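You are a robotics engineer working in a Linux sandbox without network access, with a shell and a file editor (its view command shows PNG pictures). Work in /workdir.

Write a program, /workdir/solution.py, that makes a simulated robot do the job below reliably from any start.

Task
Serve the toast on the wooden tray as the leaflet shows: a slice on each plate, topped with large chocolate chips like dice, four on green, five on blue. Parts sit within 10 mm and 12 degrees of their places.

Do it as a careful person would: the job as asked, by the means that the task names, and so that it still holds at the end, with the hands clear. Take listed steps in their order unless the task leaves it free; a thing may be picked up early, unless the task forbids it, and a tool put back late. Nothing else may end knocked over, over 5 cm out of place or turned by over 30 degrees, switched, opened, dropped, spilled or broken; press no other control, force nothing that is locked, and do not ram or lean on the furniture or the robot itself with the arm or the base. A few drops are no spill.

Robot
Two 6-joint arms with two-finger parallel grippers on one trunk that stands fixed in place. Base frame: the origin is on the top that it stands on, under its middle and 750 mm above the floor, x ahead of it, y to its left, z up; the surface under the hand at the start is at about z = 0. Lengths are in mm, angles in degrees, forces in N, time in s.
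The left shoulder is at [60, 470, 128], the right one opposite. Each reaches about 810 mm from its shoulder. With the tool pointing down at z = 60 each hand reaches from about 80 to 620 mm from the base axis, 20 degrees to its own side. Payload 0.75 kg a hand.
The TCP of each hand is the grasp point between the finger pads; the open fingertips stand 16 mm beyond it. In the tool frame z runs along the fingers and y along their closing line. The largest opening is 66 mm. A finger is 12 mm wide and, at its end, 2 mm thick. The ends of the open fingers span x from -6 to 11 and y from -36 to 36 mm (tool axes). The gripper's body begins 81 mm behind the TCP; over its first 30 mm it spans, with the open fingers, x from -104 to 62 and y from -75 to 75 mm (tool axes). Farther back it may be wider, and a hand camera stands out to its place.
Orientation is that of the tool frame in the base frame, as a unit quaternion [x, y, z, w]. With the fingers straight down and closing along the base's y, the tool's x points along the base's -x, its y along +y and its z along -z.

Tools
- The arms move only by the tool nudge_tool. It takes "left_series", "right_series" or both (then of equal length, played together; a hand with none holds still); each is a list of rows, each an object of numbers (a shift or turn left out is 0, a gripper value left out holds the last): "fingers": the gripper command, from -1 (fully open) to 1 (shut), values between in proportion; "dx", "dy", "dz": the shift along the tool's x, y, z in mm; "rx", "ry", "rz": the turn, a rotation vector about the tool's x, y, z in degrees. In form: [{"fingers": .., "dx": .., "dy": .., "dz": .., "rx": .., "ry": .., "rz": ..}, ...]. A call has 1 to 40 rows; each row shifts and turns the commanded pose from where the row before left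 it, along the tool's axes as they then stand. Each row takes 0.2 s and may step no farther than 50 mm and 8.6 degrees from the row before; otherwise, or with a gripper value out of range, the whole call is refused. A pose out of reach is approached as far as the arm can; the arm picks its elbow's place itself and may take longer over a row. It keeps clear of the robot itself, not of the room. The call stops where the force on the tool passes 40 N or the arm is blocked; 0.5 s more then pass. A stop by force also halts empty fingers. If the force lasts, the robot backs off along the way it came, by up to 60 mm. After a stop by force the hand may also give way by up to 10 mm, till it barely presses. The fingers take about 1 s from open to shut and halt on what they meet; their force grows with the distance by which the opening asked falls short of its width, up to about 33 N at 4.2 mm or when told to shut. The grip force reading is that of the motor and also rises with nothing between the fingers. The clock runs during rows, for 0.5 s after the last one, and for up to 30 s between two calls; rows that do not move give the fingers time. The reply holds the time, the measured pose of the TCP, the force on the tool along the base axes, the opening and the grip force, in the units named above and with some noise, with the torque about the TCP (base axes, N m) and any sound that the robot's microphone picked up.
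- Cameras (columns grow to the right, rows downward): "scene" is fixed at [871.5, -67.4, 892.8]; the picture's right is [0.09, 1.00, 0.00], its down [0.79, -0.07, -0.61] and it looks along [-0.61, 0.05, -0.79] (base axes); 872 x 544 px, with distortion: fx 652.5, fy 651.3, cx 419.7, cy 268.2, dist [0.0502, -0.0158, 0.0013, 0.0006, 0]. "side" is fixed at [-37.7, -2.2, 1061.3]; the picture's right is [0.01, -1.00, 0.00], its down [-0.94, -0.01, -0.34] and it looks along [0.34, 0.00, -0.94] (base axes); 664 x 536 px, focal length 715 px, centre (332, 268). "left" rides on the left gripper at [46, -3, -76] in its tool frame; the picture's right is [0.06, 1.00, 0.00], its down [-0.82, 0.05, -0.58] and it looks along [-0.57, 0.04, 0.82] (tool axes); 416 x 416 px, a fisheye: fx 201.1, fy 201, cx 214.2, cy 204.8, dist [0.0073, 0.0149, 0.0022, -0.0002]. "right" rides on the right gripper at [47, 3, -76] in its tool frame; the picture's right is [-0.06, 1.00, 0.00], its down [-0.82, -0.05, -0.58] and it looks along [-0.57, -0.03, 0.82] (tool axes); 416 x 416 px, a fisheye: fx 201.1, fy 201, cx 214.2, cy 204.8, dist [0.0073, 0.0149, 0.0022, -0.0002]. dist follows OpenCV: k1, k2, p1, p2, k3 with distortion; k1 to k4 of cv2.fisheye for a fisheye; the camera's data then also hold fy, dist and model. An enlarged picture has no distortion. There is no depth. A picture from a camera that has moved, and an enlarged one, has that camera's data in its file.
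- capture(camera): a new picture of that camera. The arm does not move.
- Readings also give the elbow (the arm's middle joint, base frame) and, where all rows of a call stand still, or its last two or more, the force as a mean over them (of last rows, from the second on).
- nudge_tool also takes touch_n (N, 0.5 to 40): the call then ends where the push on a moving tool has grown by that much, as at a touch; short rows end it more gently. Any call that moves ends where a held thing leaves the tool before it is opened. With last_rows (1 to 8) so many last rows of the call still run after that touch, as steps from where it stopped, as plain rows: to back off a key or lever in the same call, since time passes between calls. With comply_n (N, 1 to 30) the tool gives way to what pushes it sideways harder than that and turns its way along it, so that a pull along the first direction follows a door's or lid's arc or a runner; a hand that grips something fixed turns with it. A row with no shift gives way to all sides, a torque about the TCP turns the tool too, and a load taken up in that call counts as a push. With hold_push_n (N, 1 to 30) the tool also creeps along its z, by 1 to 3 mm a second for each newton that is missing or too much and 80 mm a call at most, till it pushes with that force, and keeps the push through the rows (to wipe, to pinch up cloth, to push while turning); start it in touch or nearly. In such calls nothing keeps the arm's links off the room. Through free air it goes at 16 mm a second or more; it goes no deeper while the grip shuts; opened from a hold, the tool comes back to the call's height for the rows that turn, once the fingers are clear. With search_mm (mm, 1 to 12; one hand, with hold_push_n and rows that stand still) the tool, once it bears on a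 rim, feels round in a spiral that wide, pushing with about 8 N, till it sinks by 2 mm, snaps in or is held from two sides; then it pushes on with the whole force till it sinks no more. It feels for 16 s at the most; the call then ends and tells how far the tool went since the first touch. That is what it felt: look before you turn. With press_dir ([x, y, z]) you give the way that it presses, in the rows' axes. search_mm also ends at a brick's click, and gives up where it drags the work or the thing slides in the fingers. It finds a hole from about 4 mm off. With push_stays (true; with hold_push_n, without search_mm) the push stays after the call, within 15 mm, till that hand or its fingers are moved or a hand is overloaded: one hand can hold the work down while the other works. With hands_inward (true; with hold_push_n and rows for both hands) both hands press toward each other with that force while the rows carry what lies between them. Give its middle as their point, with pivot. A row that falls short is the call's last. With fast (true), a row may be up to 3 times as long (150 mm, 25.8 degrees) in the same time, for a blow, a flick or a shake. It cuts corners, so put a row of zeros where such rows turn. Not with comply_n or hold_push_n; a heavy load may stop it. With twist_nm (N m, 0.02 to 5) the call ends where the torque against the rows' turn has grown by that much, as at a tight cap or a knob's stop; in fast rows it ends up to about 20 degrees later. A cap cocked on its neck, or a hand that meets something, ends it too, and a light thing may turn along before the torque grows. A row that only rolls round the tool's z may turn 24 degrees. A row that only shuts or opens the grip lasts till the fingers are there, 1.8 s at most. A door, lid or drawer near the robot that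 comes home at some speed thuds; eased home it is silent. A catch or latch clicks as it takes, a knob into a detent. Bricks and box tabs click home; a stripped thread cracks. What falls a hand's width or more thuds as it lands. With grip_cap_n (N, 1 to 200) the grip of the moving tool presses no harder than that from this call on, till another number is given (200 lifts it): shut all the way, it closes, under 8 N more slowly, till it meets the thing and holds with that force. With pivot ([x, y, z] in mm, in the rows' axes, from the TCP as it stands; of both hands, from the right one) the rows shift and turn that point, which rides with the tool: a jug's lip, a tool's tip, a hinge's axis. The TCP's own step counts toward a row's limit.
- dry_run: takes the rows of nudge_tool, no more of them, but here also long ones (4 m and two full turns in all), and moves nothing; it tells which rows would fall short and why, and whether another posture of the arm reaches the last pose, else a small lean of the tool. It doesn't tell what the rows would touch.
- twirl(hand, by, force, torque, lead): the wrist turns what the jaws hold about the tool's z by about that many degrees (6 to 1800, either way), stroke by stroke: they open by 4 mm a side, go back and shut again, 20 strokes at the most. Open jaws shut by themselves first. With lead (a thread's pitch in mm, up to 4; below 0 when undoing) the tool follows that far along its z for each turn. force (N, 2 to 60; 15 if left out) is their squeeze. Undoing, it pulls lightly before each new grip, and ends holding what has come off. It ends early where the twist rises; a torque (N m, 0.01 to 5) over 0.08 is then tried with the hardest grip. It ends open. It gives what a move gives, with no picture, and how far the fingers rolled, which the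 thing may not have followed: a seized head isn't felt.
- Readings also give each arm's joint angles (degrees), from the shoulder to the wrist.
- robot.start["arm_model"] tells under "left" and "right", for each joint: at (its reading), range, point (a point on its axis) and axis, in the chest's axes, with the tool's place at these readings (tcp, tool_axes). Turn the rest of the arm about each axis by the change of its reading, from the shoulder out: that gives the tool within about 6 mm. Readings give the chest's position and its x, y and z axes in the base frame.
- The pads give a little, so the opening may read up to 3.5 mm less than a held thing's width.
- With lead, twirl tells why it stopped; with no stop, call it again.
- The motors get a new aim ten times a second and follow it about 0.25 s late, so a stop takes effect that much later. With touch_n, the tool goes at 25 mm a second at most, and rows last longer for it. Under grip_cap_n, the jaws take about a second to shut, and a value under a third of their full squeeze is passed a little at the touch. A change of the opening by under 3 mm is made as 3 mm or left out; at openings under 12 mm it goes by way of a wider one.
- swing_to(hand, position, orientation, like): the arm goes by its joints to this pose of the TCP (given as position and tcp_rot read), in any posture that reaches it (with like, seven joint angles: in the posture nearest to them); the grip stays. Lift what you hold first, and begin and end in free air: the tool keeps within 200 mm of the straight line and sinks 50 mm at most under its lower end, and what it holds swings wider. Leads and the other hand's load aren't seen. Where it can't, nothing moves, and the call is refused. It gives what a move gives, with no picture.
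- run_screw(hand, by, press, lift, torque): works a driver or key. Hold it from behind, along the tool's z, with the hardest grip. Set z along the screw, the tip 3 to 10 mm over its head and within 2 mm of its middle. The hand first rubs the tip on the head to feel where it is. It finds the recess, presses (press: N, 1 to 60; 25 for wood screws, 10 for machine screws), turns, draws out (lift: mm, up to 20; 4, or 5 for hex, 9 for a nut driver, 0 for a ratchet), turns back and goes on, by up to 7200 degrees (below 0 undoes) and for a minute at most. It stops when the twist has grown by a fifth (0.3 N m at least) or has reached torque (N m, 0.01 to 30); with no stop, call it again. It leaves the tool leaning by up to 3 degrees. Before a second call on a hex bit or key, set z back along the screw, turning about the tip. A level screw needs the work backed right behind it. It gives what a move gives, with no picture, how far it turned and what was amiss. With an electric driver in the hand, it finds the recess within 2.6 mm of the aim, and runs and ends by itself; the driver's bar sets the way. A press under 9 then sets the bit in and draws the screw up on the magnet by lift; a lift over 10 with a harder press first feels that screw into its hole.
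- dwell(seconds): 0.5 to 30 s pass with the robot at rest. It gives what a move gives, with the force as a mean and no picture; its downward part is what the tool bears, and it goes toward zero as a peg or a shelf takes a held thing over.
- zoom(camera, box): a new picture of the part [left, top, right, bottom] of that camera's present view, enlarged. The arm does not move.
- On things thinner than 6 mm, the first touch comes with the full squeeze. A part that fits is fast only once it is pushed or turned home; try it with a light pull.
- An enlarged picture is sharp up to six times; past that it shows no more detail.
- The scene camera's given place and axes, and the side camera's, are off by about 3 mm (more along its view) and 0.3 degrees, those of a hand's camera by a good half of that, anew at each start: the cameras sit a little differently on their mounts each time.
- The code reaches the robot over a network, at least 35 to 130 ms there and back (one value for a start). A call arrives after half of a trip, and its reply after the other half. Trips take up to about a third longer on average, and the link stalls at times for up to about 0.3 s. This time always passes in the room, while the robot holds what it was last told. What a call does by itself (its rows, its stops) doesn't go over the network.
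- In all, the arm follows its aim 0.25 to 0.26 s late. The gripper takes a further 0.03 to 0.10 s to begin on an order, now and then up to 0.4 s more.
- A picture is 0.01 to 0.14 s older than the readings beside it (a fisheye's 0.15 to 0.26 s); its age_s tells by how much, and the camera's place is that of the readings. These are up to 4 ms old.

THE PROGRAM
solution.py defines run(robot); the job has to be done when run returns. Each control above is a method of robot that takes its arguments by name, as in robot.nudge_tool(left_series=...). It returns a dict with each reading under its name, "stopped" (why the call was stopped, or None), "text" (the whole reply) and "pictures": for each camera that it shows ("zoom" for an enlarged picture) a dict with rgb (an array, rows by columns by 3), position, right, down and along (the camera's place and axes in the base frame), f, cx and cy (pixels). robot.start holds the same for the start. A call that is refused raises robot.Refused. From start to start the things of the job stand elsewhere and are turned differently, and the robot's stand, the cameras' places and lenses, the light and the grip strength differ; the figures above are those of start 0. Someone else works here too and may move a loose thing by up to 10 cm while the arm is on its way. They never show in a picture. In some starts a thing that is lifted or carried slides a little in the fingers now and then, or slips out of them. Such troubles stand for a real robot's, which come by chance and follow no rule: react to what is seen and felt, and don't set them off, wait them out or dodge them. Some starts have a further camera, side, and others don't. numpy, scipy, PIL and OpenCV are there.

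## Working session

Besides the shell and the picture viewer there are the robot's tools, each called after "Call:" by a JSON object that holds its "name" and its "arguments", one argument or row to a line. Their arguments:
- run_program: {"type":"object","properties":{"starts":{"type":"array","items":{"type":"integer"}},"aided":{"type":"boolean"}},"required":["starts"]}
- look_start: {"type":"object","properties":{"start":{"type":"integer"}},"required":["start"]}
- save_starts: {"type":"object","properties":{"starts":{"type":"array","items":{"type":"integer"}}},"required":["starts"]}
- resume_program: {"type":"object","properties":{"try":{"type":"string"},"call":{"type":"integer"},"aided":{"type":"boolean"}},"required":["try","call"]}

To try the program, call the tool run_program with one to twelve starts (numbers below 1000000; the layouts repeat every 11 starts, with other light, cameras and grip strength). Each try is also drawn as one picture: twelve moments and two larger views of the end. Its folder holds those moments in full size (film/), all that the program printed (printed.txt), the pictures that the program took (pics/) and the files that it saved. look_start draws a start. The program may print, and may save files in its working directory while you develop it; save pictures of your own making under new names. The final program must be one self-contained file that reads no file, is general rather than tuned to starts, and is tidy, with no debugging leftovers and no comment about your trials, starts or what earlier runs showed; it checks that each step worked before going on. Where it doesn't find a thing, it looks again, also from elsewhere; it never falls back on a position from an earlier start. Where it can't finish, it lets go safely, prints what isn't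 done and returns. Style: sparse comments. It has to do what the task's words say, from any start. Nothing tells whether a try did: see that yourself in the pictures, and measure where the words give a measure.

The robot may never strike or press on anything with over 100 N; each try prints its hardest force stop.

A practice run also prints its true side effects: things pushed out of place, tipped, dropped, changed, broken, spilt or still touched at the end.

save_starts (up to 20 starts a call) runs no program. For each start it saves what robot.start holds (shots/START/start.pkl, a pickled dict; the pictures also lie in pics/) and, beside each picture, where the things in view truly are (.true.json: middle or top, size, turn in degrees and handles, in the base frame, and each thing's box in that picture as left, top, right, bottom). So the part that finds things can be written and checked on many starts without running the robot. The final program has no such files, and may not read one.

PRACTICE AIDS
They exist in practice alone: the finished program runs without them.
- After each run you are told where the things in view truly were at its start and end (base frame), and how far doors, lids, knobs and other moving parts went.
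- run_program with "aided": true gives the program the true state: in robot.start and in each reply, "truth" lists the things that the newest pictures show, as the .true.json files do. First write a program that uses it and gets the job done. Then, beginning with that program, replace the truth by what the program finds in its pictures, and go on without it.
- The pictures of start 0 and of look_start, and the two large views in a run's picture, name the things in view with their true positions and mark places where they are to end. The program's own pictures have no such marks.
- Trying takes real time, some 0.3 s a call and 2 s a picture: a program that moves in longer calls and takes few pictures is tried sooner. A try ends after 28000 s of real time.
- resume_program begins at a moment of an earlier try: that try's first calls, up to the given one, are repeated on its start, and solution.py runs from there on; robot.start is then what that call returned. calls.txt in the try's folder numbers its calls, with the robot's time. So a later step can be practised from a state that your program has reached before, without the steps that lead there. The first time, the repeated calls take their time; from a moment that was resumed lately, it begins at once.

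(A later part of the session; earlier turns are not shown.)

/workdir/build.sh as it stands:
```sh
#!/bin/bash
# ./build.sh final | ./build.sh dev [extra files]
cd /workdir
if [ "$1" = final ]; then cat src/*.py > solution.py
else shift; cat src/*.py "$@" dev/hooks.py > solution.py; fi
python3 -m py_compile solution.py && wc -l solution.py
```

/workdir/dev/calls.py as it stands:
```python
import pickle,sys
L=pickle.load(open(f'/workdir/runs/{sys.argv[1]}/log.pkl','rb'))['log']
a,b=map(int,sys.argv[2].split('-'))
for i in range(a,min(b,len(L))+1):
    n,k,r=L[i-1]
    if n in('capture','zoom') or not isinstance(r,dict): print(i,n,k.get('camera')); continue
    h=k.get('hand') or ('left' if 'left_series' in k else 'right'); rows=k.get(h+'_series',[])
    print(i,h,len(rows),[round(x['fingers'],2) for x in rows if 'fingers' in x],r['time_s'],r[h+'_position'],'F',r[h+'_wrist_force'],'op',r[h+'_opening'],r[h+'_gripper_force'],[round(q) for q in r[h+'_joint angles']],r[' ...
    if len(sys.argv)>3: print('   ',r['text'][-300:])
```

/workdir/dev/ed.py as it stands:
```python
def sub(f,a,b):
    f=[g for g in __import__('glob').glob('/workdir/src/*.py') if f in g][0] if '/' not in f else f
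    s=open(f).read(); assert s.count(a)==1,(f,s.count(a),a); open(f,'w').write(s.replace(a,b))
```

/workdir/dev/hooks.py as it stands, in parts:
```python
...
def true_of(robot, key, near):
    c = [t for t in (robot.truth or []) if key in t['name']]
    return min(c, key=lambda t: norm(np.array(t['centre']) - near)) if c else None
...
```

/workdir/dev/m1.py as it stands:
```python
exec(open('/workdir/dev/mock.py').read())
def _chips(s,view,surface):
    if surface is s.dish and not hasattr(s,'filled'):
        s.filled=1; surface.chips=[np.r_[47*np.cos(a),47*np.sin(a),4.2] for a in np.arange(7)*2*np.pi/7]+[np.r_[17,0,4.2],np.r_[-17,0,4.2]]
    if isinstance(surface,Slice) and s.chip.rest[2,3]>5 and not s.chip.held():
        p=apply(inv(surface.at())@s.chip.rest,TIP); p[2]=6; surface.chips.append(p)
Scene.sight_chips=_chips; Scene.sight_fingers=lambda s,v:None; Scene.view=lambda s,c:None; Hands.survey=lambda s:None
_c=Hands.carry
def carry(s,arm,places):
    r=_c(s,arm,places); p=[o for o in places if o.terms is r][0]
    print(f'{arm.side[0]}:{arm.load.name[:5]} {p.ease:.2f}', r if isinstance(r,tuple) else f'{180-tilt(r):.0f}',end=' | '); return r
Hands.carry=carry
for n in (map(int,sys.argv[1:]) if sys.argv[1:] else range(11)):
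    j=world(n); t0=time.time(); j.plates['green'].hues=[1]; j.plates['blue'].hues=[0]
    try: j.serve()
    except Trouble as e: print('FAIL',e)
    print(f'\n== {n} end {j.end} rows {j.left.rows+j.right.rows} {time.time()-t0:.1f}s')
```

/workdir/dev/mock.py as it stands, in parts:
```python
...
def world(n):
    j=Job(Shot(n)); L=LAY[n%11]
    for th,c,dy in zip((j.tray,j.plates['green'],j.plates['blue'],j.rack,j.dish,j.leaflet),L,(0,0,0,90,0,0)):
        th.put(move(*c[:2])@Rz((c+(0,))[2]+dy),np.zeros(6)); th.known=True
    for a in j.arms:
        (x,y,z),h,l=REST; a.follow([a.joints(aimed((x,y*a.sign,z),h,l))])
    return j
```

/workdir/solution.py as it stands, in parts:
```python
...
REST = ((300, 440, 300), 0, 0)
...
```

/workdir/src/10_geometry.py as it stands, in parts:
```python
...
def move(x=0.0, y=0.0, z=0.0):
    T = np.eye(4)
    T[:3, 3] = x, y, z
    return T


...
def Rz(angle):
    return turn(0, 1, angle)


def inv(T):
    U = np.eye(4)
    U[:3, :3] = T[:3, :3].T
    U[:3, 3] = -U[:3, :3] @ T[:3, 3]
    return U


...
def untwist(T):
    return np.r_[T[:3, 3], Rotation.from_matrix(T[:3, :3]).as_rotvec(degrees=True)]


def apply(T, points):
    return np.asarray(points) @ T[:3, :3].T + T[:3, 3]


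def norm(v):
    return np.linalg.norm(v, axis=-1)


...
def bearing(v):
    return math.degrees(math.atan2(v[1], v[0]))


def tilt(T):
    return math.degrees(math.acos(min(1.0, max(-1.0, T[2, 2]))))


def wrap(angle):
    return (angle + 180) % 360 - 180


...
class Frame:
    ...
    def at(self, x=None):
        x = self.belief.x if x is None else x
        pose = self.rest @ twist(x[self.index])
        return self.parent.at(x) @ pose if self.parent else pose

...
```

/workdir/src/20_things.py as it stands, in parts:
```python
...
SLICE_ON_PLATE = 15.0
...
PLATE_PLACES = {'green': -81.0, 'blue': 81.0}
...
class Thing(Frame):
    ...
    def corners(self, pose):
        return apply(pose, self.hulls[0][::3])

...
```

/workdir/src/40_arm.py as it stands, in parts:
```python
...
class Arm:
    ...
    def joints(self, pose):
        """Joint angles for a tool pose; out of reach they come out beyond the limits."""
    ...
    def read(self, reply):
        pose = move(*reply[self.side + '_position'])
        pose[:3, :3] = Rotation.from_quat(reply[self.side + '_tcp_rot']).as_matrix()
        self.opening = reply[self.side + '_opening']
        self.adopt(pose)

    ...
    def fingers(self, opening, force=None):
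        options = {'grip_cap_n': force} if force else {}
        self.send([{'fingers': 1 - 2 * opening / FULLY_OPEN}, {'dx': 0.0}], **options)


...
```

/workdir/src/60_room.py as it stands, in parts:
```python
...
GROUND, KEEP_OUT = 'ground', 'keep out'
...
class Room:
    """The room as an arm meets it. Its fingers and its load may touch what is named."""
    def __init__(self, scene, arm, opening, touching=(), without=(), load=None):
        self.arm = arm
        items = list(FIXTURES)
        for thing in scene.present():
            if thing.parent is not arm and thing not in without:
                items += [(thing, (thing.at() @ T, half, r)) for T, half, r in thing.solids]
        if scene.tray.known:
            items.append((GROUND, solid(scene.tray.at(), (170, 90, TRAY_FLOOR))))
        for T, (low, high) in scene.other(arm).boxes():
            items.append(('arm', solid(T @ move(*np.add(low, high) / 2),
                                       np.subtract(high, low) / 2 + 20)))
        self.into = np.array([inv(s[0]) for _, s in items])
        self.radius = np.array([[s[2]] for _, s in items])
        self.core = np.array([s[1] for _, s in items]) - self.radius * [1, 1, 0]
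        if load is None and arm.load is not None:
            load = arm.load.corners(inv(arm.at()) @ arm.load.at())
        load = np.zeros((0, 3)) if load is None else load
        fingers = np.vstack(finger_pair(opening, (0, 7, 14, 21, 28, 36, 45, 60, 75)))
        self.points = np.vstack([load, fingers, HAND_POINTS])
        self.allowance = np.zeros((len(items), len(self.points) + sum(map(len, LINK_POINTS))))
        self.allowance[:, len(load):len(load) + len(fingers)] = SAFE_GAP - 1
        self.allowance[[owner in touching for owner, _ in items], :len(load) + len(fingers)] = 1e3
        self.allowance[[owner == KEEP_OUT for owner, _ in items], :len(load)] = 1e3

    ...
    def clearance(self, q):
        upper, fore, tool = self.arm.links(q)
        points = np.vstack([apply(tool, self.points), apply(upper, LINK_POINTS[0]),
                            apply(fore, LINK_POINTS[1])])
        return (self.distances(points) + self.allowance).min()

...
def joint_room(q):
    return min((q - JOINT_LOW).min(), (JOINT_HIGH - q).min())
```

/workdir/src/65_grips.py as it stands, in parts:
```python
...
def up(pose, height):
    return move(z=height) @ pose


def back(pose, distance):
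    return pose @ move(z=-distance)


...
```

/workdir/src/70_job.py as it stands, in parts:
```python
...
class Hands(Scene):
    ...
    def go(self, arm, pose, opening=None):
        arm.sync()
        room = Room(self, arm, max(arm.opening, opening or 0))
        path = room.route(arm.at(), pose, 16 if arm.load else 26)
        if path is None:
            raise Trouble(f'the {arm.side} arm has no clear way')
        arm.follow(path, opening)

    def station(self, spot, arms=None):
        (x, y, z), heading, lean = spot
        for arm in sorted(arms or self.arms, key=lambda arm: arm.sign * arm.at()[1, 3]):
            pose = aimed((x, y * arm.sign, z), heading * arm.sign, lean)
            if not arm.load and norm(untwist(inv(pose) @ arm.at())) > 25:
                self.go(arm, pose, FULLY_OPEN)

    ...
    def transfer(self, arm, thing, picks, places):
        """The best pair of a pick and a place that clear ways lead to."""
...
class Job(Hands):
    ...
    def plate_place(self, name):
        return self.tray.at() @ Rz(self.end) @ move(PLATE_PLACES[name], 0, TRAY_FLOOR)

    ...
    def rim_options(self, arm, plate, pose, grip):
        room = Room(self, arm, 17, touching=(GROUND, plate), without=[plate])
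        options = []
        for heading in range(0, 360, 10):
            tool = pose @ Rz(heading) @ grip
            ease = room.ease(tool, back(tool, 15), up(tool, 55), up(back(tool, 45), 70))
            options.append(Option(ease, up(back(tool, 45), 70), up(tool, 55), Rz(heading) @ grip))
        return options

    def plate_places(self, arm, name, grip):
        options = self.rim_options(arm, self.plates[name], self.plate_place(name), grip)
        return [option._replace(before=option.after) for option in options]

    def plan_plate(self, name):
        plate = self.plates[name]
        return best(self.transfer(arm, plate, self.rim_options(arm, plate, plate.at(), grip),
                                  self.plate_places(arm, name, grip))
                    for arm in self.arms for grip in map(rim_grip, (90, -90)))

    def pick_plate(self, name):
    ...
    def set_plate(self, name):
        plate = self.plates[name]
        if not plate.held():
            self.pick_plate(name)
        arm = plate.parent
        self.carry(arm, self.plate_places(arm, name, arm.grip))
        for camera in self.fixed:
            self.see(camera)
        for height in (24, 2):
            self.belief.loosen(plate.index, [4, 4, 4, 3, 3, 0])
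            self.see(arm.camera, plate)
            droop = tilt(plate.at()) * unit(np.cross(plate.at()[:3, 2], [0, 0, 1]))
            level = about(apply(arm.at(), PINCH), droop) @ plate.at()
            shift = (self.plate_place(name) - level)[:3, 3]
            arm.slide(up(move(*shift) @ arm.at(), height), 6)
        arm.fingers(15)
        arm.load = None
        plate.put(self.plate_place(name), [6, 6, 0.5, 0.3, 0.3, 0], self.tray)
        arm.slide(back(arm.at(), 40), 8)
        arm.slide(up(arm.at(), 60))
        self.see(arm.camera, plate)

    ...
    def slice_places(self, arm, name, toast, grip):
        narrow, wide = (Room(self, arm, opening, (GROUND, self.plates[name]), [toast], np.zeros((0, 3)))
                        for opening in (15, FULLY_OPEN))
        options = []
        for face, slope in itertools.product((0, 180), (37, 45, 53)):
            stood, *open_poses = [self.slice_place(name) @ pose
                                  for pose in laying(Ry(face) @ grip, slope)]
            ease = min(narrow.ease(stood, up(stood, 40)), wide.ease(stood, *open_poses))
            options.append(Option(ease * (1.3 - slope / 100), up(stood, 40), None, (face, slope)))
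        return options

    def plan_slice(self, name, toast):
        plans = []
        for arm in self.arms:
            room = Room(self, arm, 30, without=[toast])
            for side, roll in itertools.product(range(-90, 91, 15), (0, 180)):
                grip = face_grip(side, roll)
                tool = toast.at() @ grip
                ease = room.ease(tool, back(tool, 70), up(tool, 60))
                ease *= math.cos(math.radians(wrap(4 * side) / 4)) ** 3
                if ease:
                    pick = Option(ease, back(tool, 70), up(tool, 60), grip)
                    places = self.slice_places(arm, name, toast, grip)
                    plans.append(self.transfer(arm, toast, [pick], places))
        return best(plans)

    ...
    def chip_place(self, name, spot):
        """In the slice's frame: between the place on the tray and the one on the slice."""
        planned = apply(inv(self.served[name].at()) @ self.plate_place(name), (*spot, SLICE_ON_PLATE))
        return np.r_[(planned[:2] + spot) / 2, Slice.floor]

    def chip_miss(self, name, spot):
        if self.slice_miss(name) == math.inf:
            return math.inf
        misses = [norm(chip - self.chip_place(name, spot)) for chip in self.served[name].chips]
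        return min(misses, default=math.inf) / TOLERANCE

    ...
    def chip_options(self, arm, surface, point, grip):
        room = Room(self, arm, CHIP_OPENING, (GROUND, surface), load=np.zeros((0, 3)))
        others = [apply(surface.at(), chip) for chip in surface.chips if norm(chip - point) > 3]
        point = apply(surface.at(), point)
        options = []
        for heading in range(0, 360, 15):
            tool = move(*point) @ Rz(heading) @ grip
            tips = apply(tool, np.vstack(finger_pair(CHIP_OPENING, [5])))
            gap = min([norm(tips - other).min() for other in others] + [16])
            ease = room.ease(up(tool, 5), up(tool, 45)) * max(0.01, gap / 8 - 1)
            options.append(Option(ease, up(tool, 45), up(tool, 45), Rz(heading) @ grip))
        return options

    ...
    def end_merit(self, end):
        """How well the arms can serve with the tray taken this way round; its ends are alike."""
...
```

```bash
cd /workdir && echo "Arm.send=lambda *a,**k:None" >> dev/mock.py && cat > /tmp/d.py <<'EOF'
exec(open('/workdir/dev/mock.py').read())
j=world(2); j.end=180
j.set_plate('green'); j.station(REST)
p=j.plan_plate('blue'); print(p.merit,p.arm.joints(p.pick.after),p.arm.joints(p.place.before))
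j.pick_plate('blue'); arm=j.right
pl=[o for o in j.plate_places(arm,'blue',arm.grip) if o.ease]
print(arm.q); [print(o.ease,arm.joints(o.before)) for o in pl]
room=Room(j,arm,15)
print(room.clearance(arm.q),[room.clearance(arm.joints(o.before)) for o in pl])
EOF
python3 /tmp/d.py
```

```text
0.2636649981616473 [ 31.2   8.3 123.5  39.4  77.5 -48. ] [ 36.3  45.7  58.5  45.8  80.5 -10.6]
[ 31.2   8.3 123.5  39.4  77.5 -48. ]
0.15723120433803855 [36.5 37.5 73.7 48.5 68.6 -9. ]
0.15770971992643176 [ 36.3  45.7  58.5  45.8  80.5 -10.6]
32.693594087410816 [np.float64(26.829108338603213), np.float64(32.693594087410695)]
```

```bash
cd /workdir && cat > /tmp/d.py <<'EOF'
exec(open('/workdir/dev/mock.py').read())
j=world(2); print([j.end_merit(e) for e in (0,180)]); j.end=180
j.set_plate('green'); j.station(REST)
p=j.plan_plate('blue')
j.pick_plate('blue'); arm=j.right
room=Room(j,arm,17,touching=(GROUND,))
for h in range(0,360,10):
    t=j.plate_place('blue')@Rz(h)@arm.grip
    P=(t, back(t, 15), up(t, 55), up(back(t, 45), 70))
    if joint_room(arm.joints(t))>0: print(round(bearing(t[:,2])),[round(joint_room(arm.joints(p))) for p in P],[round(room.clearance(arm.joints(p))) for p in P])
pl=j.plate_places(arm,'blue',arm.grip)
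held = Option(1.0, arm.at(), arm.at(), inv(arm.load.at()) @ arm.at())
print(j.transfer(arm,arm.load,[held],pl).merit)
EOF
python3 /tmp/d.py
```

```text
[0.30371041046804254, 0.2636649981616473]
-23 [2, 1, -4, -24] [5, 8, 31, 26]
-13 [2, 2, -3, -6] [5, 7, 33, 31]
-3 [2, 1, -5, -7] [5, 7, 27, 27]
7 [0, 0, -7, -10] [5, 7, 28, 33]
77 [7, 8, 10, 16] [8, 11, 36, 60]
87 [18, 19, 21, 27] [8, 10, 35, 53]
97 [28, 29, 32, 39] [8, 10, 34, 44]
107 [26, 28, 31, 37] [8, 9, 28, 33]
117 [20, 21, 25, 29] [10, 10, 27, 27]
127 [12, 13, 16, 18] [10, 11, 33, 31]
137 [2, 2, 1, -24] [11, 12, 31, 26]
0.1396816703076106
```

```bash
cd /workdir && cat > /tmp/d.py <<'EOF'
exec(open('/workdir/dev/mock.py').read())
j=world(2); j.end=0
j.set_plate('green'); j.station(REST)
p=j.plan_plate('blue'); print(p.merit,p.arm.side,p.arm.joints(p.pick.after),p.arm.joints(p.place.before))
j.pick_plate('blue'); arm=p.arm
pl=[o for o in j.plate_places(arm,'blue',arm.grip) if o.ease]
print(arm.q); [print(o.ease,arm.joints(o.before)) for o in pl]
room=Room(j,arm,15)
print(room.clearance(arm.q),[room.clearance(arm.joints(o.before)) for o in pl])
for f in (room.sweep,room.unwind): print([round(room.clearance(q)) for q in f(arm.at(),p.place.before,30)])
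EOF
python3 /tmp/d.py
```

```text
0.3782514749971854 right [ 31.2   8.3 123.5  39.4  77.5 -48. ] [ 49.9  24.2  97.   52.8  59.9 -15.5]
[ 31.2   8.3 123.5  39.4  77.5 -48. ]
32.693594087410816 []
[33, 34, 27, 18, 22, 30, 32, 33]
[31, 30, 28, 27, 14, 9, 12, 18, 26, 29, 31, 33]
```

```bash
cd /workdir && python3 - <<'EOF'
exec(open('/workdir/dev/ed.py').read())
sub('60_',"""        if load is None and arm.load is not None:
            load = arm.load.corners(inv(arm.at()) @ arm.load.at())
""","")
sub('70_',"""        room = Room(self, arm, max(arm.opening, opening or 0))
""","""        load = arm.load.corners(inv(arm.at()) @ arm.load.at()) if arm.load else None
        room = Room(self, arm, max(arm.opening, opening or 0), load=load)
""")
sub('70_',"[toast], np.zeros((0, 3)))","[toast])")
sub('70_',", load=np.zeros((0, 3)))",")")
sub('70_',"Room(self, arm, 17, touching","Room(self, arm, 13, touching")
sub('70_',"arm.fingers(15)","arm.fingers(13)")
EOF
python3 dev/m1.py 2>&1 | cut -c1-330
```

```text
l:green 0.80 45 | r:blue  0.56 45 | l:slice 0.72 (0, 37) | l:slice 0.71 (180, 37) | r:chip 0.48 12 | r:chip 0.47 0 | r:chip 0.49 24 | r:chip 0.48 12 | r:chip 0.55 0 | r:chip 0.55 0 | r:chip 0.56 0 | r:chip 0.54 0 | r:chip 0.55 0 | 
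== 0 end 180 rows 1613 22.4s
l:green 0.52 45 | r:blue  0.63 45 | l:slice 0.63 (180, 53) | l:slice 0.53 (180, 53) | r:chip 0.43 24 | r:chip 0.43 12 | r:chip 0.48 24 | r:chip 0.50 12 | r:chip 0.56 0 | r:chip 0.54 0 | r:chip 0.56 0 | r:chip 0.56 0 | r:chip 0.56 0 | 
== 1 end 180 rows 1496 24.8s
l:green 0.44 45 | r:blue  0.43 45 | l:slice 0.79 (0, 37) | l:slice 0.77 (180, 37) | r:chip 0.49 0 | r:chip 0.53 12 | r:chip 0.55 0 | r:chip 0.54 0 | r:chip 0.49 12 | r:chip 0.41 12 | r:chip 0.50 24 | r:chip 0.48 0 | r:chip 0.50 12 | 
== 2 end 180 rows 1546 20.9s
l:green 0.59 45 | r:blue  0.39 45 | l:slice 0.69 (0, 37) | l:slice 0.63 (0, 53) | r:chip 0.56 0 | r:chip 0.55 0 | r:chip 0.57 0 | r:chip 0.56 0 | r:chip 0.53 0 | r:chip 0.52 0 | r:chip 0.46 0 | r:chip 0.55 0 | r:chip 0.53 0 | 
== 3 end 0 rows 1602 22.1s
l:green 0.75 45 | r:blue  0.59 45 | l:slice 0.57 (0, 37) | r:slice 0.74 (0, 45) | r:chip 0.51 0 | r:chip 0.54 0 | r:chip 0.51 12 | r:chip 0.51 0 | r:chip 0.56 0 | r:chip 0.56 0 | r:chip 0.57 0 | r:chip 0.55 0 | r:chip 0.56 0 | 
== 4 end 0 rows 1675 17.6s
l:green 0.58 45 | r:blue  0.57 45 | l:slice 0.74 (180, 37) | l:slice 0.77 (180, 37) | r:chip 0.49 0 | r:chip 0.49 0 | r:chip 0.55 0 | r:chip 0.55 0 | r:chip 0.50 0 | r:chip 0.52 12 | r:chip 0.50 12 | r:chip 0.54 0 | r:chip 0.52 0 | 
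== 5 end 0 rows 1626 22.9s
l:green 0.59 45 | r:blue  0.48 45 | l:slice 0.75 (0, 37) | l:slice 0.74 (0, 37) | r:chip 0.54 0 | r:chip 0.53 0 | r:chip 0.56 0 | r:chip 0.56 0 | r:chip 0.48 0 | r:chip 0.53 12 | r:chip 0.49 12 | r:chip 0.53 0 | r:chip 0.50 0 | 
== 6 end 0 rows 1601 19.3s
l:green 0.59 45 | r:blue  0.49 45 | l:slice 0.79 (0, 37) | l:slice 0.78 (180, 37) | r:chip 0.49 0 | r:chip 0.46 0 | r:chip 0.55 0 | r:chip 0.54 0 | r:chip 0.51 12 | r:chip 0.48 12 | r:chip 0.51 24 | r:chip 0.50 0 | r:chip 0.52 12 | 
== 7 end 180 rows 1458 21.5s
l:green 0.54 45 | r:blue  0.54 45 | l:slice 0.73 (180, 37) | l:slice 0.71 (180, 37) | r:chip 0.50 24 | r:chip 0.51 12 | r:chip 0.53 24 | r:chip 0.46 0 | r:chip 0.56 0 | r:chip 0.56 0 | r:chip 0.56 0 | r:chip 0.56 0 | r:chip 0.57 0 | 
== 8 end 0 rows 1548 24.2s
l:green 0.53 45 | r:blue  0.63 45 | l:slice 0.74 (180, 37) | l:slice 0.72 (180, 37) | r:chip 0.48 24 | r:chip 0.50 12 | r:chip 0.52 24 | r:chip 0.52 12 | r:chip 0.56 0 | r:chip 0.55 0 | r:chip 0.56 0 | r:chip 0.56 0 | r:chip 0.57 0 | 
== 9 end 180 rows 1480 21.7s
l:green 0.76 45 | r:blue  0.58 45 | l:slice 0.64 (0, 45) | l:slice 0.62 (180, 45) | r:chip 0.52 12 | r:chip 0.52 0 | r:chip 0.53 24 | r:chip 0.52 12 | r:chip 0.56 0 | r:chip 0.56 0 | r:chip 0.57 0 | r:chip 0.55 0 | r:chip 0.56 0 | 
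== 10 end 180 rows 1645 16.4s
```

```bash
cd /workdir && cat > dev/talk.py <<'EOF'


def _wrap(cls, name, before=None, after=None):
    f = getattr(cls, name)
    def g(s, *a, **k):
        if before: before(s, *a, **k)
        r = f(s, *a, **k)
        if after: after(s, r, *a, **k)
        return r
    setattr(cls, name, g)
def _at(s): return f'[{len(s.robot.log)} p{s.robot.n}]'
def _true(s, key, name, spot=(0, 0)):
    place = s.plate_place(name); tr = true_of(s.robot, 'tray', np.zeros(3)); t = true_of(s.robot, key, apply(place, (*spot, 15)))
    if not tr or not t: return ''
    yaw = tr['yaw'] + 180 * (abs(wrap(tr['yaw'] - bearing(place[:, 0]))) > 90)
    p = apply(inv(move(*tr['centre'][:2]) @ Rz(yaw) @ move(PLATE_PLACES[name] + spot[0], spot[1])), t['centre'])
    return f"T {p[:2]} z{t['foot_top_z'][0]:.0f}-{t['foot_top_z'][1]:.0f} y{wrap(t['yaw'] - yaw):.0f} t{t['tilt']}"
def _looked(s, r, cam):
    bad = [t.name for t, v in r[1].items() if v is False and not t.held()]
    if bad: print(_at(s), cam.name, 'misses', bad)
_wrap(Scene, 'look', after=_looked)
_wrap(Scene, 'refit_if_moved', after=lambda s, r, v, t, fit, *a: r is not fit and print(_at(s), 'refit', t.name, f'{fit.support:.2f}->{r.support:.2f}'))
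_wrap(Hands, 'pinch', after=lambda s, r, arm, t, *a: print(f'{arm.side[0]} op {arm.opening}', end=' '))
_wrap(Hands, 'carry', after=lambda s, r, arm, p: print(f'-> {arm.opening} h{wrap(bearing(arm.at()[:, 2]) - bearing(s.plate_place("blue")[:, 0])):.0f} l{180 - tilt(arm.at()):.0f}', end=' '))
_wrap(Job, 'set_plate', after=lambda s, r, n: print(_at(s), n, (inv(s.plate_place(n)) @ s.plates[n].at())[:3, 3], _true(s, n, n)))
_wrap(Job, 'set_slice', after=lambda s, r, n: print(_at(s), 'slice', untwist(inv(up(s.plate_place(n), SLICE_ON_PLATE)) @ s.served[n].at()), _true(s, 'slice', n, (0, 2.7))))
def _chip(s, r, n, spot):
    c = min(s.served[n].chips, key=lambda c: norm(c - s.chip_place(n, spot)), default=np.zeros(3))
    print(_at(s), 'chip', f'm{s.chip_miss(n, spot):.2f}', apply(inv(s.plate_place(n)) @ s.served[n].at(), c)[:2] - spot, _true(s, 'chip', n, spot))
_wrap(Job, 'set_chip', after=_chip)
EOF
./build.sh dev dev/talk.py
```

```text
1666 solution.py
```

Call:
{"name": "run_program", "arguments": {
  "starts": [1,5,8],
  "aided": true
}}

```text
start 1: the program ran to its end; ended at 1032 s after 529 calls; force stops 0; side effects: none; picture: runs/015_start1/film.png
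truly, at the start (base frame, mm): wooden tray middle [281.0, 12.0, 9.0], turned 83.0 degrees; green plate middle [158.0, 305.0, 10.0], turned 86.0 degrees; toast slice middle [351.0, 328.0, 67.0], turned -94.0 degrees; large chocolate chip middle [567.0, -281.0, 10.0], turned -52.0 degrees; large chocolate chip middle [578.0, -242.0, 10.0], turned -5.0 degrees; large chocolate chip middle [553.0, -209.0, 10.0], turned 42.0 degrees; large chocolate chip middle [512.0, -208.0, 10.0], turned 89.0 degrees; blue plate middle [148.0, -307.0, 10.0], turned -19.0 degrees; toast slice middle [403.0, 325.0, 67.0], turned -94.0 degrees; large chocolate chip middle [486.0, -239.0, 10.0], turned 136.0 degrees; large chocolate chip middle [494.0, -279.0, 10.0], turned -177.0 degrees; large chocolate chip middle [530.0, -298.0, 10.0], turned -130.0 degrees; large chocolate chip middle [548.0, -251.0, 10.0], turned -83.0 degrees; large chocolate chip middle [514.0, -251.0, 10.0], turned -36.0 degrees; leaflet middle [569.0, 142.0, 133.0], turned -92.0 degrees; wooden toast stand middle [377.0, 327.0, 28.0], turned -94.0 degrees
truly, at the end (base frame, mm): wooden tray middle [278.0, 18.0, 9.0], turned 83.0 degrees; green plate middle [281.0, 102.0, 15.0], turned -96.0 degrees; toast slice middle [273.0, -63.0, 22.0], turned -96.0 degrees; large chocolate chip middle [269.0, -64.0, 34.0], turned 0.0 degrees; large chocolate chip middle [293.0, -90.0, 34.0], turned 14.0 degrees; large chocolate chip middle [239.0, -83.0, 33.0], turned 71.0 degrees; large chocolate chip middle [244.0, -36.0, 33.0], turned 120.0 degrees; blue plate middle [265.0, -60.0, 15.0], turned -35.0 degrees; toast slice middle [290.0, 100.0, 23.0], turned -100.0 degrees; large chocolate chip middle [310.0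, 75.0, 35.0], turned -155.0 degrees; large chocolate chip middle [267.0, 129.0, 34.0], turned -86.0 degrees; large chocolate chip middle [258.0, 79.0, 34.0], turned -79.0 degrees; large chocolate chip middle [299.0, -42.0, 34.0], turned -51.0 degrees; large chocolate chip middle [321.0, 121.0, 35.0], turned 22.0 degrees; wooden toast stand middle [376.0, 327.0, 28.0], turned -94.0 degrees; wide yellow dish middle [528.0, -253.0, 16.0], turned -51.0 degrees
l op 4.9 -> 3.0 h-50 l45 green plate on the tray: the green plate is not where it was; looking again
r op 4.9 -> 3.0 h-171 l45 [88 p34] green [6.  4.9 0.2] T [6.1 2.9] z5-24 y4 t0
l op 3.0 -> 1.9 h-40 l45 [112 p42] green [0.8 1.7 0.3] T [1.4 0.3] z5-24 y6 t0
r op 3.8 -> 2.7 h-130 l45 [136 p50] blue [2.9 5.7 0.1] T [3.9 6.4] z5-24 y59 t0
r op 4.9 -> 3.0 h130 l45 [160 p58] blue [-1.2 -4.6  0.1] T [-0.8 -5.3] z5-24 y61 t0
l op 9.9 -> 9.9 h-66 l40 [185 p64] slice [0.5 9.6 2.6 2.7 0.4 1.1] T [0.2 7.5] z15-31 y1 t1
[198 p66] slice [-1.8  0.5  3.2  2.3  1.5 -3.2] T [-1.7 -1.8] z15-31 y-3 t1
l op 9.9 -> 9.5 h-46 l46 [223 p72] slice [-0.9  6.7  1.9  4.4 -0.7  0.7] T [-1.5  6.1] z15-33 y0 t3
[234 p74] slice [ 3.3 -4.6  3.7  2.9 -1.1  5.1] T [ 4.  -5.4] z15-30 y6 t1
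r op 4.2 -> 2.3 h-149 l45 [255 p80] right misses ['slice']
[262 p82] refit slice 0.45->1.00
[262 p82] blue [-1.5 -0.   0.3] T [-1.5  0.7] z5-24 y62 t0
[274 p84] slice [-0.   3.3  3.4  1.7 -1.8  0.8] T [0.  2.2] z15-30 y1 t1
r op 13.7 STOPPED 286 stopped in row 4 (right hand): the held thing left the tool; the commanded pose is now the measured one
chip 1 on green: the right arm was stopped: stopped in row 4 (right hand): the held thing left the tool; the commanded pose is now the measured one; looking again
r op 13.7 -> 13.7 h156 l24 [328 p97] chip m0.11 [-0.6  1.6] T [-2.5  3.1] z29-41 y119 t1
STOPPED 335 stopped in row 2 (right hand): the held thing left the tool; the commanded pose is now the measured one
chip 2 on green: the right arm was stopped: stopped in row 2 (right hand): the held thing left the tool; the commanded pose is now the measured one; looking again
chip 2 on green: the chip is not where it was; looking again
r op 14.8 -> 14.8 h141 l24 [393 p118] chip m0.23 [-2.3 -2.1] T [-3.5 -2.2] z29-41 y-58 t1
r op 14.1 -> 14.1 h156 l24 [413 p121] chip m0.24 [-1.7  3. ] T [-3.8  2.6] z28-40 y11 t1
r op 14.8 -> 14.4 h171 l12 [437 p124] chip m0.18 [-0.6  0.3] T [-1.1 -0.3] z28-40 y18 t1
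r op 15.6 -> 15.6 h118 l0 [455 p127] chip m0.16 [1.7 1.1] T [1.5 1.1] z28-39 y97 t1
r op 16.3 -> 16.3 h113 l1 [472 p130] chip m0.04 [0.1 1.5] T [-0.   1.2] z28-40 y46 t1
r op 14.8 -> 14.8 h106 l0 [493 p133] chip m0.05 [0.2 1. ] T [0.4 1.1] z28-40 y111 t1
r op 16.3 -> 16.3 h172 l0 [510 p136] chip m0.21 [2.2 0.5] T [ 0.7 -0.2] z27-39 y-143 t1
r op 15.6 -> 15.6 h-99 l0 [528 p139] chip m0.09 [0.8 0.7] T [0.  0.6] z28-39 y168 t1
calls 529 pics 139 time 1031.6

start 5: the program ran to its end; ended at 281 s after 136 calls; force stops 0; side effects: dt toast0 broken; picture: runs/015_start5/film.png
truly, at the start (base frame, mm): wooden tray middle [269.0, 9.0, 9.0], turned -15.0 degrees; green plate middle [179.0, 287.0, 10.0], turned -48.0 degrees; toast slice middle [413.0, 270.0, 67.0], turned -106.0 degrees; large chocolate chip middle [448.0, -435.0, 10.0], turned -90.0 degrees; large chocolate chip middle [481.0, -411.0, 10.0], turned -43.0 degrees; large chocolate chip middle [482.0, -370.0, 10.0], turned 4.0 degrees; large chocolate chip middle [451.0, -344.0, 10.0], turned 51.0 degrees; blue plate middle [166.0, -261.0, 10.0], turned 12.0 degrees; toast slice middle [463.0, 256.0, 67.0], turned -106.0 degrees; large chocolate chip middle [411.0, -351.0, 10.0], turned 98.0 degrees; large chocolate chip middle [392.0, -387.0, 10.0], turned 145.0 degrees; large chocolate chip middle [408.0, -424.0, 10.0], turned -168.0 degrees; large chocolate chip middle [452.0, -400.0, 10.0], turned -121.0 degrees; large chocolate chip middle [425.0, -379.0, 10.0], turned -74.0 degrees; wooden toast stand middle [438.0, 263.0, 28.0], turned -106.0 degrees; wide yellow dish middle [439.0, -389.0, 16.0], turned -90.0 degrees
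truly, at the end (base frame, mm): wooden tray middle [269.0, 9.0, 9.0], turned -15.0 degrees; green plate middle [195.0, 20.0, 15.0], turned -50.0 degrees; toast slice middle [197.0, 29.0, 22.0], turned -14.0 degrees; large chocolate chip middle [448.0, -435.0, 10.0], turned -90.0 degrees; large chocolate chip middle [481.0, -411.0, 10.0], turned -43.0 degrees; large chocolate chip middle [482.0, -370.0, 10.0], turned 4.0 degrees; large chocolate chip middle [451.0, -344.0, 10.0], turned 51.0 degrees; blue plate middle [350.0, -11.0, 15.0], turned -16.0 degrees; toast slice middle [463.0, 256.0, 67.0], turned -106.0 degrees; large chocolate chip middle [411.0, -351.0, 10.0], turned 98.0 degrees; large chocolate chip middle [392.0, -387.0, 10.0], turned 145.0 degrees; large chocolate chip middle [408.0, -424.0, 10.0], turned -168.0 degrees; large chocolate chip middle [452.0, -400.0, 10.0], turned -121.0 degrees; large chocolate chip middle [425.0, -379.0, 10.0], turned -74.0 degrees; wooden toast stand middle [438.0, 263.0, 28.0], turned -106.0 degrees; wide yellow dish middle [439.0, -389.0, 16.0], turned -90.0 degrees
l op 5.2 -> 3.2 h-131 l45 [41 p18] green [ 4.5 -0.2  0.1] T [5.3 0.4] z5-24 y-36 t0
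r op 5.6 -> 3.2 h130 l45 [59 p24] right misses ['rack']
[61 p25] right misses ['rack']
[66 p26] blue [2.6 2.4 0.1] T [2.4 1.6] z5-24 y-1 t0
l op 9.7 -> 6.3 h-90 l53 [91 p32] slice [ 4.9  9.4  2.3  2.6  0.7 -0.1] T [4.7 7.9] z14-29 y0 t2
[103 p34] slice [ 6.7 -0.9  2.4  2.1  1.1  1. ] T [ 6.3 -2. ] z14-29 y1 t1
green plate on the tray: the green plate cannot be reached; looking again
[112 p38] right misses ['slice']
Traceback (most recent call last):
  File "solution.py", line 1583, in serve
    step[0](*step[1:])
    ~~~~~~~^^^^^^^^^^^
  File "solution.py", line 1600, in g
    r = f(s, *a, **k)
  File "solution.py", line 1306, in set_plate
    self.pick_plate(name)
    ~~~~~~~~~~~~~~~^^^^^^
  File "solution.py", line 1289, in pick_plate
    arm, grip = self.approach(plate, lambda: self.plan_plate(name), 17)
                ~~~~~~~~~~~~~^^^^^^^^^^^^^^^^^^^^^^^^^^^^^^^^^^^^^^^^^^
  File "solution.py", line 1214, in approach
    raise Trouble(f'the {thing.name} cannot be reached')
<run_path>.Trouble: the green plate cannot be reached

During handling of the above exception, another exception occurred:

Traceback (most recent call last):
  File "solution.py", line 1660, in run
    try: _plain_run(rec)
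         ~~~~~~~~~~^^^^^
  File "solution.py", line 1593, in run
    Job(robot).serve()
    ~~~~~~~~~~~~~~~~^^
  File "solution.py", line 1588, in serve
    self.survey()
    ~~~~~~~~~~~^^
  File "solution.py", line 1177, in survey
    raise Trouble('not found: ' + ', '.join(missing))
<run_path>.Trouble: not found: slice
calls 136 pics 54 time 278.6

start 8: the program ran to its end; ended at 309 s after 149 calls; force stops 0; side effects: dt green is still touched; picture: runs/015_start8/film.png
truly, at the start (base frame, mm): wooden tray middle [245.0, 0.0, 9.0], turned -90.0 degrees; green plate middle [18.0, 178.0, 10.0], turned -17.0 degrees; toast slice middle [334.0, 283.0, 67.0], turned -94.0 degrees; large chocolate chip middle [378.0, -335.0, 10.0], turned -81.0 degrees; large chocolate chip middle [407.0, -305.0, 10.0], turned -34.0 degrees; large chocolate chip middle [402.0, -265.0, 10.0], turned 13.0 degrees; large chocolate chip middle [367.0, -244.0, 10.0], turned 60.0 degrees; blue plate middle [123.0, -274.0, 10.0], turned 179.0 degrees; toast slice middle [386.0, 280.0, 67.0], turned -94.0 degrees; large chocolate chip middle [329.0, -257.0, 10.0], turned 107.0 degrees; large chocolate chip middle [316.0, -296.0, 10.0], turned 154.0 degrees; large chocolate chip middle [338.0, -330.0, 10.0], turned -159.0 degrees; large chocolate chip middle [377.0, -299.0, 10.0], turned -112.0 degrees; large chocolate chip middle [347.0, -282.0, 10.0], turned -65.0 degrees; wide yellow dish middle [362.0, -290.0, 16.0], turned -81.0 degrees; leaflet middle [572.0, 28.0, 133.0], turned -90.0 degrees
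truly, at the end (base frame, mm): wooden tray middle [245.0, -4.0, 9.0], turned -90.0 degrees; green plate middle [227.0, 116.0, 84.0], turned -52.0 degrees; toast slice middle [334.0, 283.0, 67.0], turned -94.0 degrees; large chocolate chip middle [378.0, -335.0, 10.0], turned -81.0 degrees; large chocolate chip middle [407.0, -305.0, 10.0], turned -34.0 degrees; large chocolate chip middle [402.0, -265.0, 10.0], turned 13.0 degrees; large chocolate chip middle [367.0, -244.0, 10.0], turned 60.0 degrees; blue plate middle [241.0, -85.0, 15.0], turned -129.0 degrees; toast slice middle [235.0, 121.0, 93.0], turned -93.0 degrees; large chocolate chip middle [329.0, -257.0, 10.0], turned 107.0 degrees; large chocolate chip middle [316.0, -296.0, 10.0], turned 154.0 degrees; large chocolate chip middle [338.0, -330.0, 10.0], turned -159.0 degrees; large chocolate chip middle [377.0, -299.0, 10.0], turned -112.0 degrees; large chocolate chip middle [347.0, -282.0, 10.0], turned -65.0 degrees; wooden toast stand middle [360.0, 281.0, 28.0], turned -94.0 degrees; wide yellow dish middle [362.0, -290.0, 16.0], turned -81.0 degrees
l op 4.5 -> 2.8 h50 l45 [43 p18] green [ 2.  -3.8  0.4] T [ 2. -5.] z5-24 y42 t0
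r op 5.6 -> 2.8 h131 l45 [67 p26] blue [-0.4 -2.9  0.1] T [ 0. -4.] z5-24 y-39 t0
l op 8.4 -> 8.4 h-69 l46 [92 p32] slice [-1.5  1.6  1.3  2.5  1.   2. ] T [-1.   1.3] z14-30 y2 t1
[103 p34] slice [-3.5 -4.3  1.7  2.4  1.4 -4.3] T [-3.  -4.7] z14-30 y-5 t1
l op 2.8 green plate on the tray: the green plate cannot be brought to its place; looking again
[127 p39] side misses ['slice']
Traceback (most recent call last):
  File "solution.py", line 1583, in serve
    step[0](*step[1:])
    ~~~~~~~^^^^^^^^^^^
  File "solution.py", line 1600, in g
    r = f(s, *a, **k)
  File "solution.py", line 1308, in set_plate
    self.carry(arm, self.plate_places(arm, name, arm.grip))
    ~~~~~~~~~~^^^^^^^^^^^^^^^^^^^^^^^^^^^^^^^^^^^^^^^^^^^^^
  File "solution.py", line 1600, in g
    r = f(s, *a, **k)
  File "solution.py", line 1229, in carry
    raise Trouble(f'the {arm.load.name} cannot be brought to its place')
<run_path>.Trouble: the green plate cannot be brought to its place

During handling of the above exception, another exception occurred:

Traceback (most recent call last):
  File "solution.py", line 1660, in run
    try: _plain_run(rec)
         ~~~~~~~~~~^^^^^
  File "solution.py", line 1593, in run
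    Job(robot).serve()
    ~~~~~~~~~~~~~~~~^^
  File "solution.py", line 1588, in serve
    self.survey()
    ~~~~~~~~~~~^^
  File "solution.py", line 1177, in survey
    raise Trouble('not found: ' + ', '.join(missing))
<run_path>.Trouble: not found: slice
calls 149 pics 57 time 307.2
```

```bash
cd /workdir && python3 dev/calls.py 015_start5 68-103; echo; python3 dev/calls.py 015_start8 75-103
```

```text
68 left 24 [0.09] 145.1 [415.7, 268.6, 184.0] F [-3.0, 1.9, -0.5] op 29.9 0.0 [29, 10, 0, 86, 0, 84, -79] 
69 capture left
70 left 5 [] 147.2 [412.2, 267.5, 152.1] F [0.4, 0.2, 0.7] op 29.9 0.1 [30, 10, 0, 91, 0, 78, -78] 
71 left 2 [] 148.3 [412.2, 266.5, 147.2] F [-0.4, 0.0, 1.5] op 29.9 0.1 [30, 10, 0, 92, 0, 77, -78] 
72 capture left
73 left 4 [] 150.2 [412.4, 266.4, 122.2] F [0.1, 0.9, 1.9] op 29.9 0.1 [30, 12, 0, 95, 0, 73, -78] 
74 left 2 [] 151.2 [411.7, 266.7, 115.3] F [-0.5, -1.0, 1.8] op 29.9 0.0 [30, 12, 0, 96, 0, 71, -78] 
75 left 2 [1.0] 153.4 [411.4, 266.8, 113.9] F [0.9, -0.6, 2.3] op 9.7 19.2 [30, 12, 0, 97, 0, 71, -78] 
76 left 11 [] 156.3 [409.6, 266.6, 172.0] F [0.0, 0.1, -2.5] op 6.3 20.4 [30, 9, 0, 89, 0, 81, -78] 
77 left 40 [] 165.2 [287.8, 105.5, 217.3] F [3.0, -3.3, -0.7] op 6.3 20.5 [41, 4, 0, 97, 42, 71, -18] 
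78 left 30 [] 171.8 [204.3, 53.8, 120.2] F [0.0, 0.6, 1.3] op 6.3 19.9 [55, 4, 0, 123, 75, 39, -17] 
79 capture left
80 capture scene
81 capture side
82 left 5 [] 175.0 [205.5, 52.3, 88.5] F [0.8, 1.0, 1.0] op 6.3 20.6 [55, 9, 0, 125, 82, 38, -27] 
83 left 2 [] 176.0 [204.5, 51.2, 83.3] F [2.0, 0.1, 0.8] op 6.3 20.2 [55, 9, 0, 125, 84, 37, -29] 
84 left 2 [0.33] 177.2 [203.7, 51.7, 83.0] F [-0.7, 0.9, 1.4] op 22.3 0.0 [55, 10, 0, 125, 84, 38, -29] 
85 left 2 [-1.0] 178.9 [203.2, 52.0, 82.1] F [-0.5, -0.2, -0.1] op 65.7 0.0 [55, 10, 0, 125, 84, 38, -30] 
86 left 28 [] 185.1 [201.4, 50.1, 67.1] F [-1.0, 2.4, -0.3] op 65.7 0.1 [63, 12, 0, 112, 31, 38, 25] 
87 left 6 [] 187.0 [206.0, 59.3, 48.6] F [-0.2, -0.5, 1.9] op 65.7 0.2 [63, 13, 0, 113, 26, 38, 28] 
88 left 5 [] 188.6 [210.1, 74.0, 57.2] F [0.9, -2.8, -2.3] op 65.7 0.1 [62, 11, 0, 114, 26, 40, 28] 
89 left 4 [] 190.0 [210.6, 74.3, 81.5] F [0.5, -0.4, -2.1] op 65.7 0.1 [62, 8, 0, 112, 24, 44, 30] 
90 left 16 [-1.0] 193.9 [200.1, 5.4, 119.6] F [-1.8, 4.0, -0.9] op 65.7 0.0 [73, 27, 0, 73, 0, 80, -2] 
91 capture left
92 left 23 [-1.0] 199.7 [299.9, 437.9, 299.0] F [0.2, -0.3, -1.5] op 65.7 0.1 [8, -21, 0, 98, 0, 103, 6] 
93 left 24 [-0.33] 205.3 [213.7, 96.3, 92.0] F [-0.1, 1.9, -0.1] op 43.7 0.0 [64, 9, 0, 105, 8, 59, -46] 
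94 capture left
95 left 5 [] 207.5 [213.0, 97.6, 62.6] F [0.5, -0.8, 1.3] op 43.7 0.0 [65, 12, 0, 108, 7, 54, -46] 
96 left 2 [] 208.5 [210.7, 96.9, 54.7] F [1.3, 0.1, 1.2] op 43.7 0.0 [65, 13, 0, 108, 7, 53, -45] 
97 left 2 [] 209.6 [211.8, 96.3, 54.5] F [1.0, -1.9, -0.1] op 43.7 0.2 [65, 13, 0, 109, 8, 52, -46] 
98 left 3 [] 210.8 [212.5, 96.5, 45.8] F [-1.0, 0.1, 1.3] op 43.7 0.1 [65, 14, 0, 109, 8, 51, -46] 
99 left 9 [] 213.2 [210.2, 84.0, 36.6] F [0.6, -0.3, 2.3] op 43.7 0.2 [65, 15, 0, 110, 11, 46, -48] 
100 left 3 [] 214.4 [209.3, 86.5, 41.7] F [1.2, -2.6, -1.6] op 43.7 0.0 [65, 14, 0, 110, 11, 47, -48] 
101 left 6 [] 216.3 [209.4, 88.3, 78.7] F [-0.3, -1.2, -2.1] op 43.7 0.0 [65, 10, 0, 108, 10, 53, -47] 
102 left 12 [-1.0] 219.3 [202.3, 8.2, 121.9] F [-0.7, 2.0, 0.1] op 65.7 0.1 [73, 26, 0, 73, 0, 81, -1] 
103 capture left

75 left 2 [] 169.8 [385.9, 284.7, 116.0] F [-0.2, 0.5, 1.6] op 30.1 0.1 [22, 4, 0, 109, 17, 64, -82] 
76 left 2 [1.0] 172.8 [385.3, 284.5, 114.7] F [-0.5, -0.3, 0.4] op 8.4 6.1 [22, 4, 0, 109, 17, 64, -82] 
77 left 11 [] 175.6 [385.0, 283.6, 173.4] F [0.8, -0.5, -1.4] op 8.4 6.8 [22, 1, 0, 101, 16, 75, -79] 
78 left 40 [] 184.4 [258.9, 86.4, 263.5] F [3.5, -4.5, 1.7] op 8.4 6.2 [45, 24, 0, 63, 46, 111, -32] 
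79 left 12 [] 187.4 [258.2, 85.7, 130.1] F [-0.7, 0.4, 2.2] op 8.4 6.7 [45, 28, 0, 83, 42, 94, -48] 
80 capture left
81 capture scene
82 capture side
83 left 4 [] 190.7 [263.0, 95.1, 107.8] F [0.7, -0.9, 1.9] op 8.4 6.0 [43, 29, 0, 85, 42, 92, -52] 
84 left 2 [] 191.7 [261.9, 97.2, 101.9] F [0.1, -0.5, 0.3] op 8.4 6.2 [43, 29, 0, 86, 42, 92, -52] 
85 left 2 [0.33] 192.9 [262.1, 98.4, 100.0] F [-2.2, 0.4, 0.2] op 22.4 0.0 [43, 30, 0, 86, 42, 92, -53] 
86 left 2 [-1.0] 194.5 [262.1, 98.5, 99.4] F [-1.8, 2.2, -0.4] op 66.1 0.0 [43, 30, 0, 86, 42, 92, -52] 
87 left 20 [] 199.2 [257.7, 96.9, 82.5] F [3.1, -2.5, -1.8] op 66.1 0.3 [48, 22, 0, 94, 33, 76, -53] 
88 left 9 [] 201.6 [271.9, 96.3, 52.4] F [0.0, -0.3, 1.3] op 66.1 0.0 [47, 25, 0, 95, 31, 70, -55] 
89 left 5 [] 203.2 [287.5, 97.2, 60.2] F [-2.3, 2.4, 0.5] op 66.1 0.0 [46, 25, 0, 92, 30, 72, -55] 
90 left 4 [] 204.6 [287.0, 98.4, 81.9] F [-0.3, -0.3, -3.4] op 65.8 0.0 [46, 24, 0, 91, 29, 75, -53] 
91 left 12 [-1.0] 207.6 [251.6, 59.4, 120.8] F [-1.4, 3.0, -1.7] op 65.8 0.1 [64, 21, 0, 82, 1, 78, -3] 
92 capture left
93 left 21 [-1.0] 213.1 [296.4, 440.5, 302.0] F [1.0, 0.1, -2.6] op 65.8 0.0 [6, -20, 0, 97, 1, 105, 4] 
94 left 38 [-0.33] 222.7 [305.9, 87.3, 91.1] F [-2.7, 2.9, -0.5] op 43.8 0.1 [54, 27, 0, 78, 9, 82, -128] 
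95 capture left
96 left 5 [] 224.9 [310.0, 86.3, 59.7] F [-0.2, -0.3, 1.3] op 43.8 0.0 [53, 29, 0, 81, 9, 77, -129] 
97 left 2 [] 225.9 [310.5, 86.6, 54.9] F [0.4, -0.4, 2.5] op 43.8 0.1 [53, 30, 0, 81, 9, 76, -129] 
98 left 4 [] 227.3 [308.8, 87.4, 44.1] F [-0.7, 0.4, 1.5] op 43.8 0.0 [53, 31, 0, 82, 9, 75, -129] 
99 left 8 [] 229.5 [301.4, 82.1, 39.1] F [1.0, -0.3, 1.5] op 44.1 0.0 [53, 31, 0, 83, 11, 74, -132] 
100 left 3 [] 230.7 [304.3, 82.1, 42.2] F [-0.7, 1.8, -0.2] op 43.8 0.1 [53, 31, 0, 81, 11, 75, -133] 
101 left 6 [] 232.5 [303.9, 82.1, 80.6] F [0.6, -1.0, -1.4] op 43.8 0.1 [53, 29, 0, 78, 11, 81, -132] 
102 left 28 [-1.0] 239.2 [254.4, 60.6, 124.1] F [-1.8, 3.5, -1.1] op 65.8 0.1 [64, 20, 0, 82, 1, 78, -3] 
103 capture left
```

```bash
cd /workdir && python3 dev/replay.py 015_start5 24-25,27-34,37-38 dev/talk.py 2>&1 | tail -3
```

```text
    raise Trouble('not found: ' + ', '.join(missing))
Trouble: not found: slice
calls 136 pics 54 time 278.6
```

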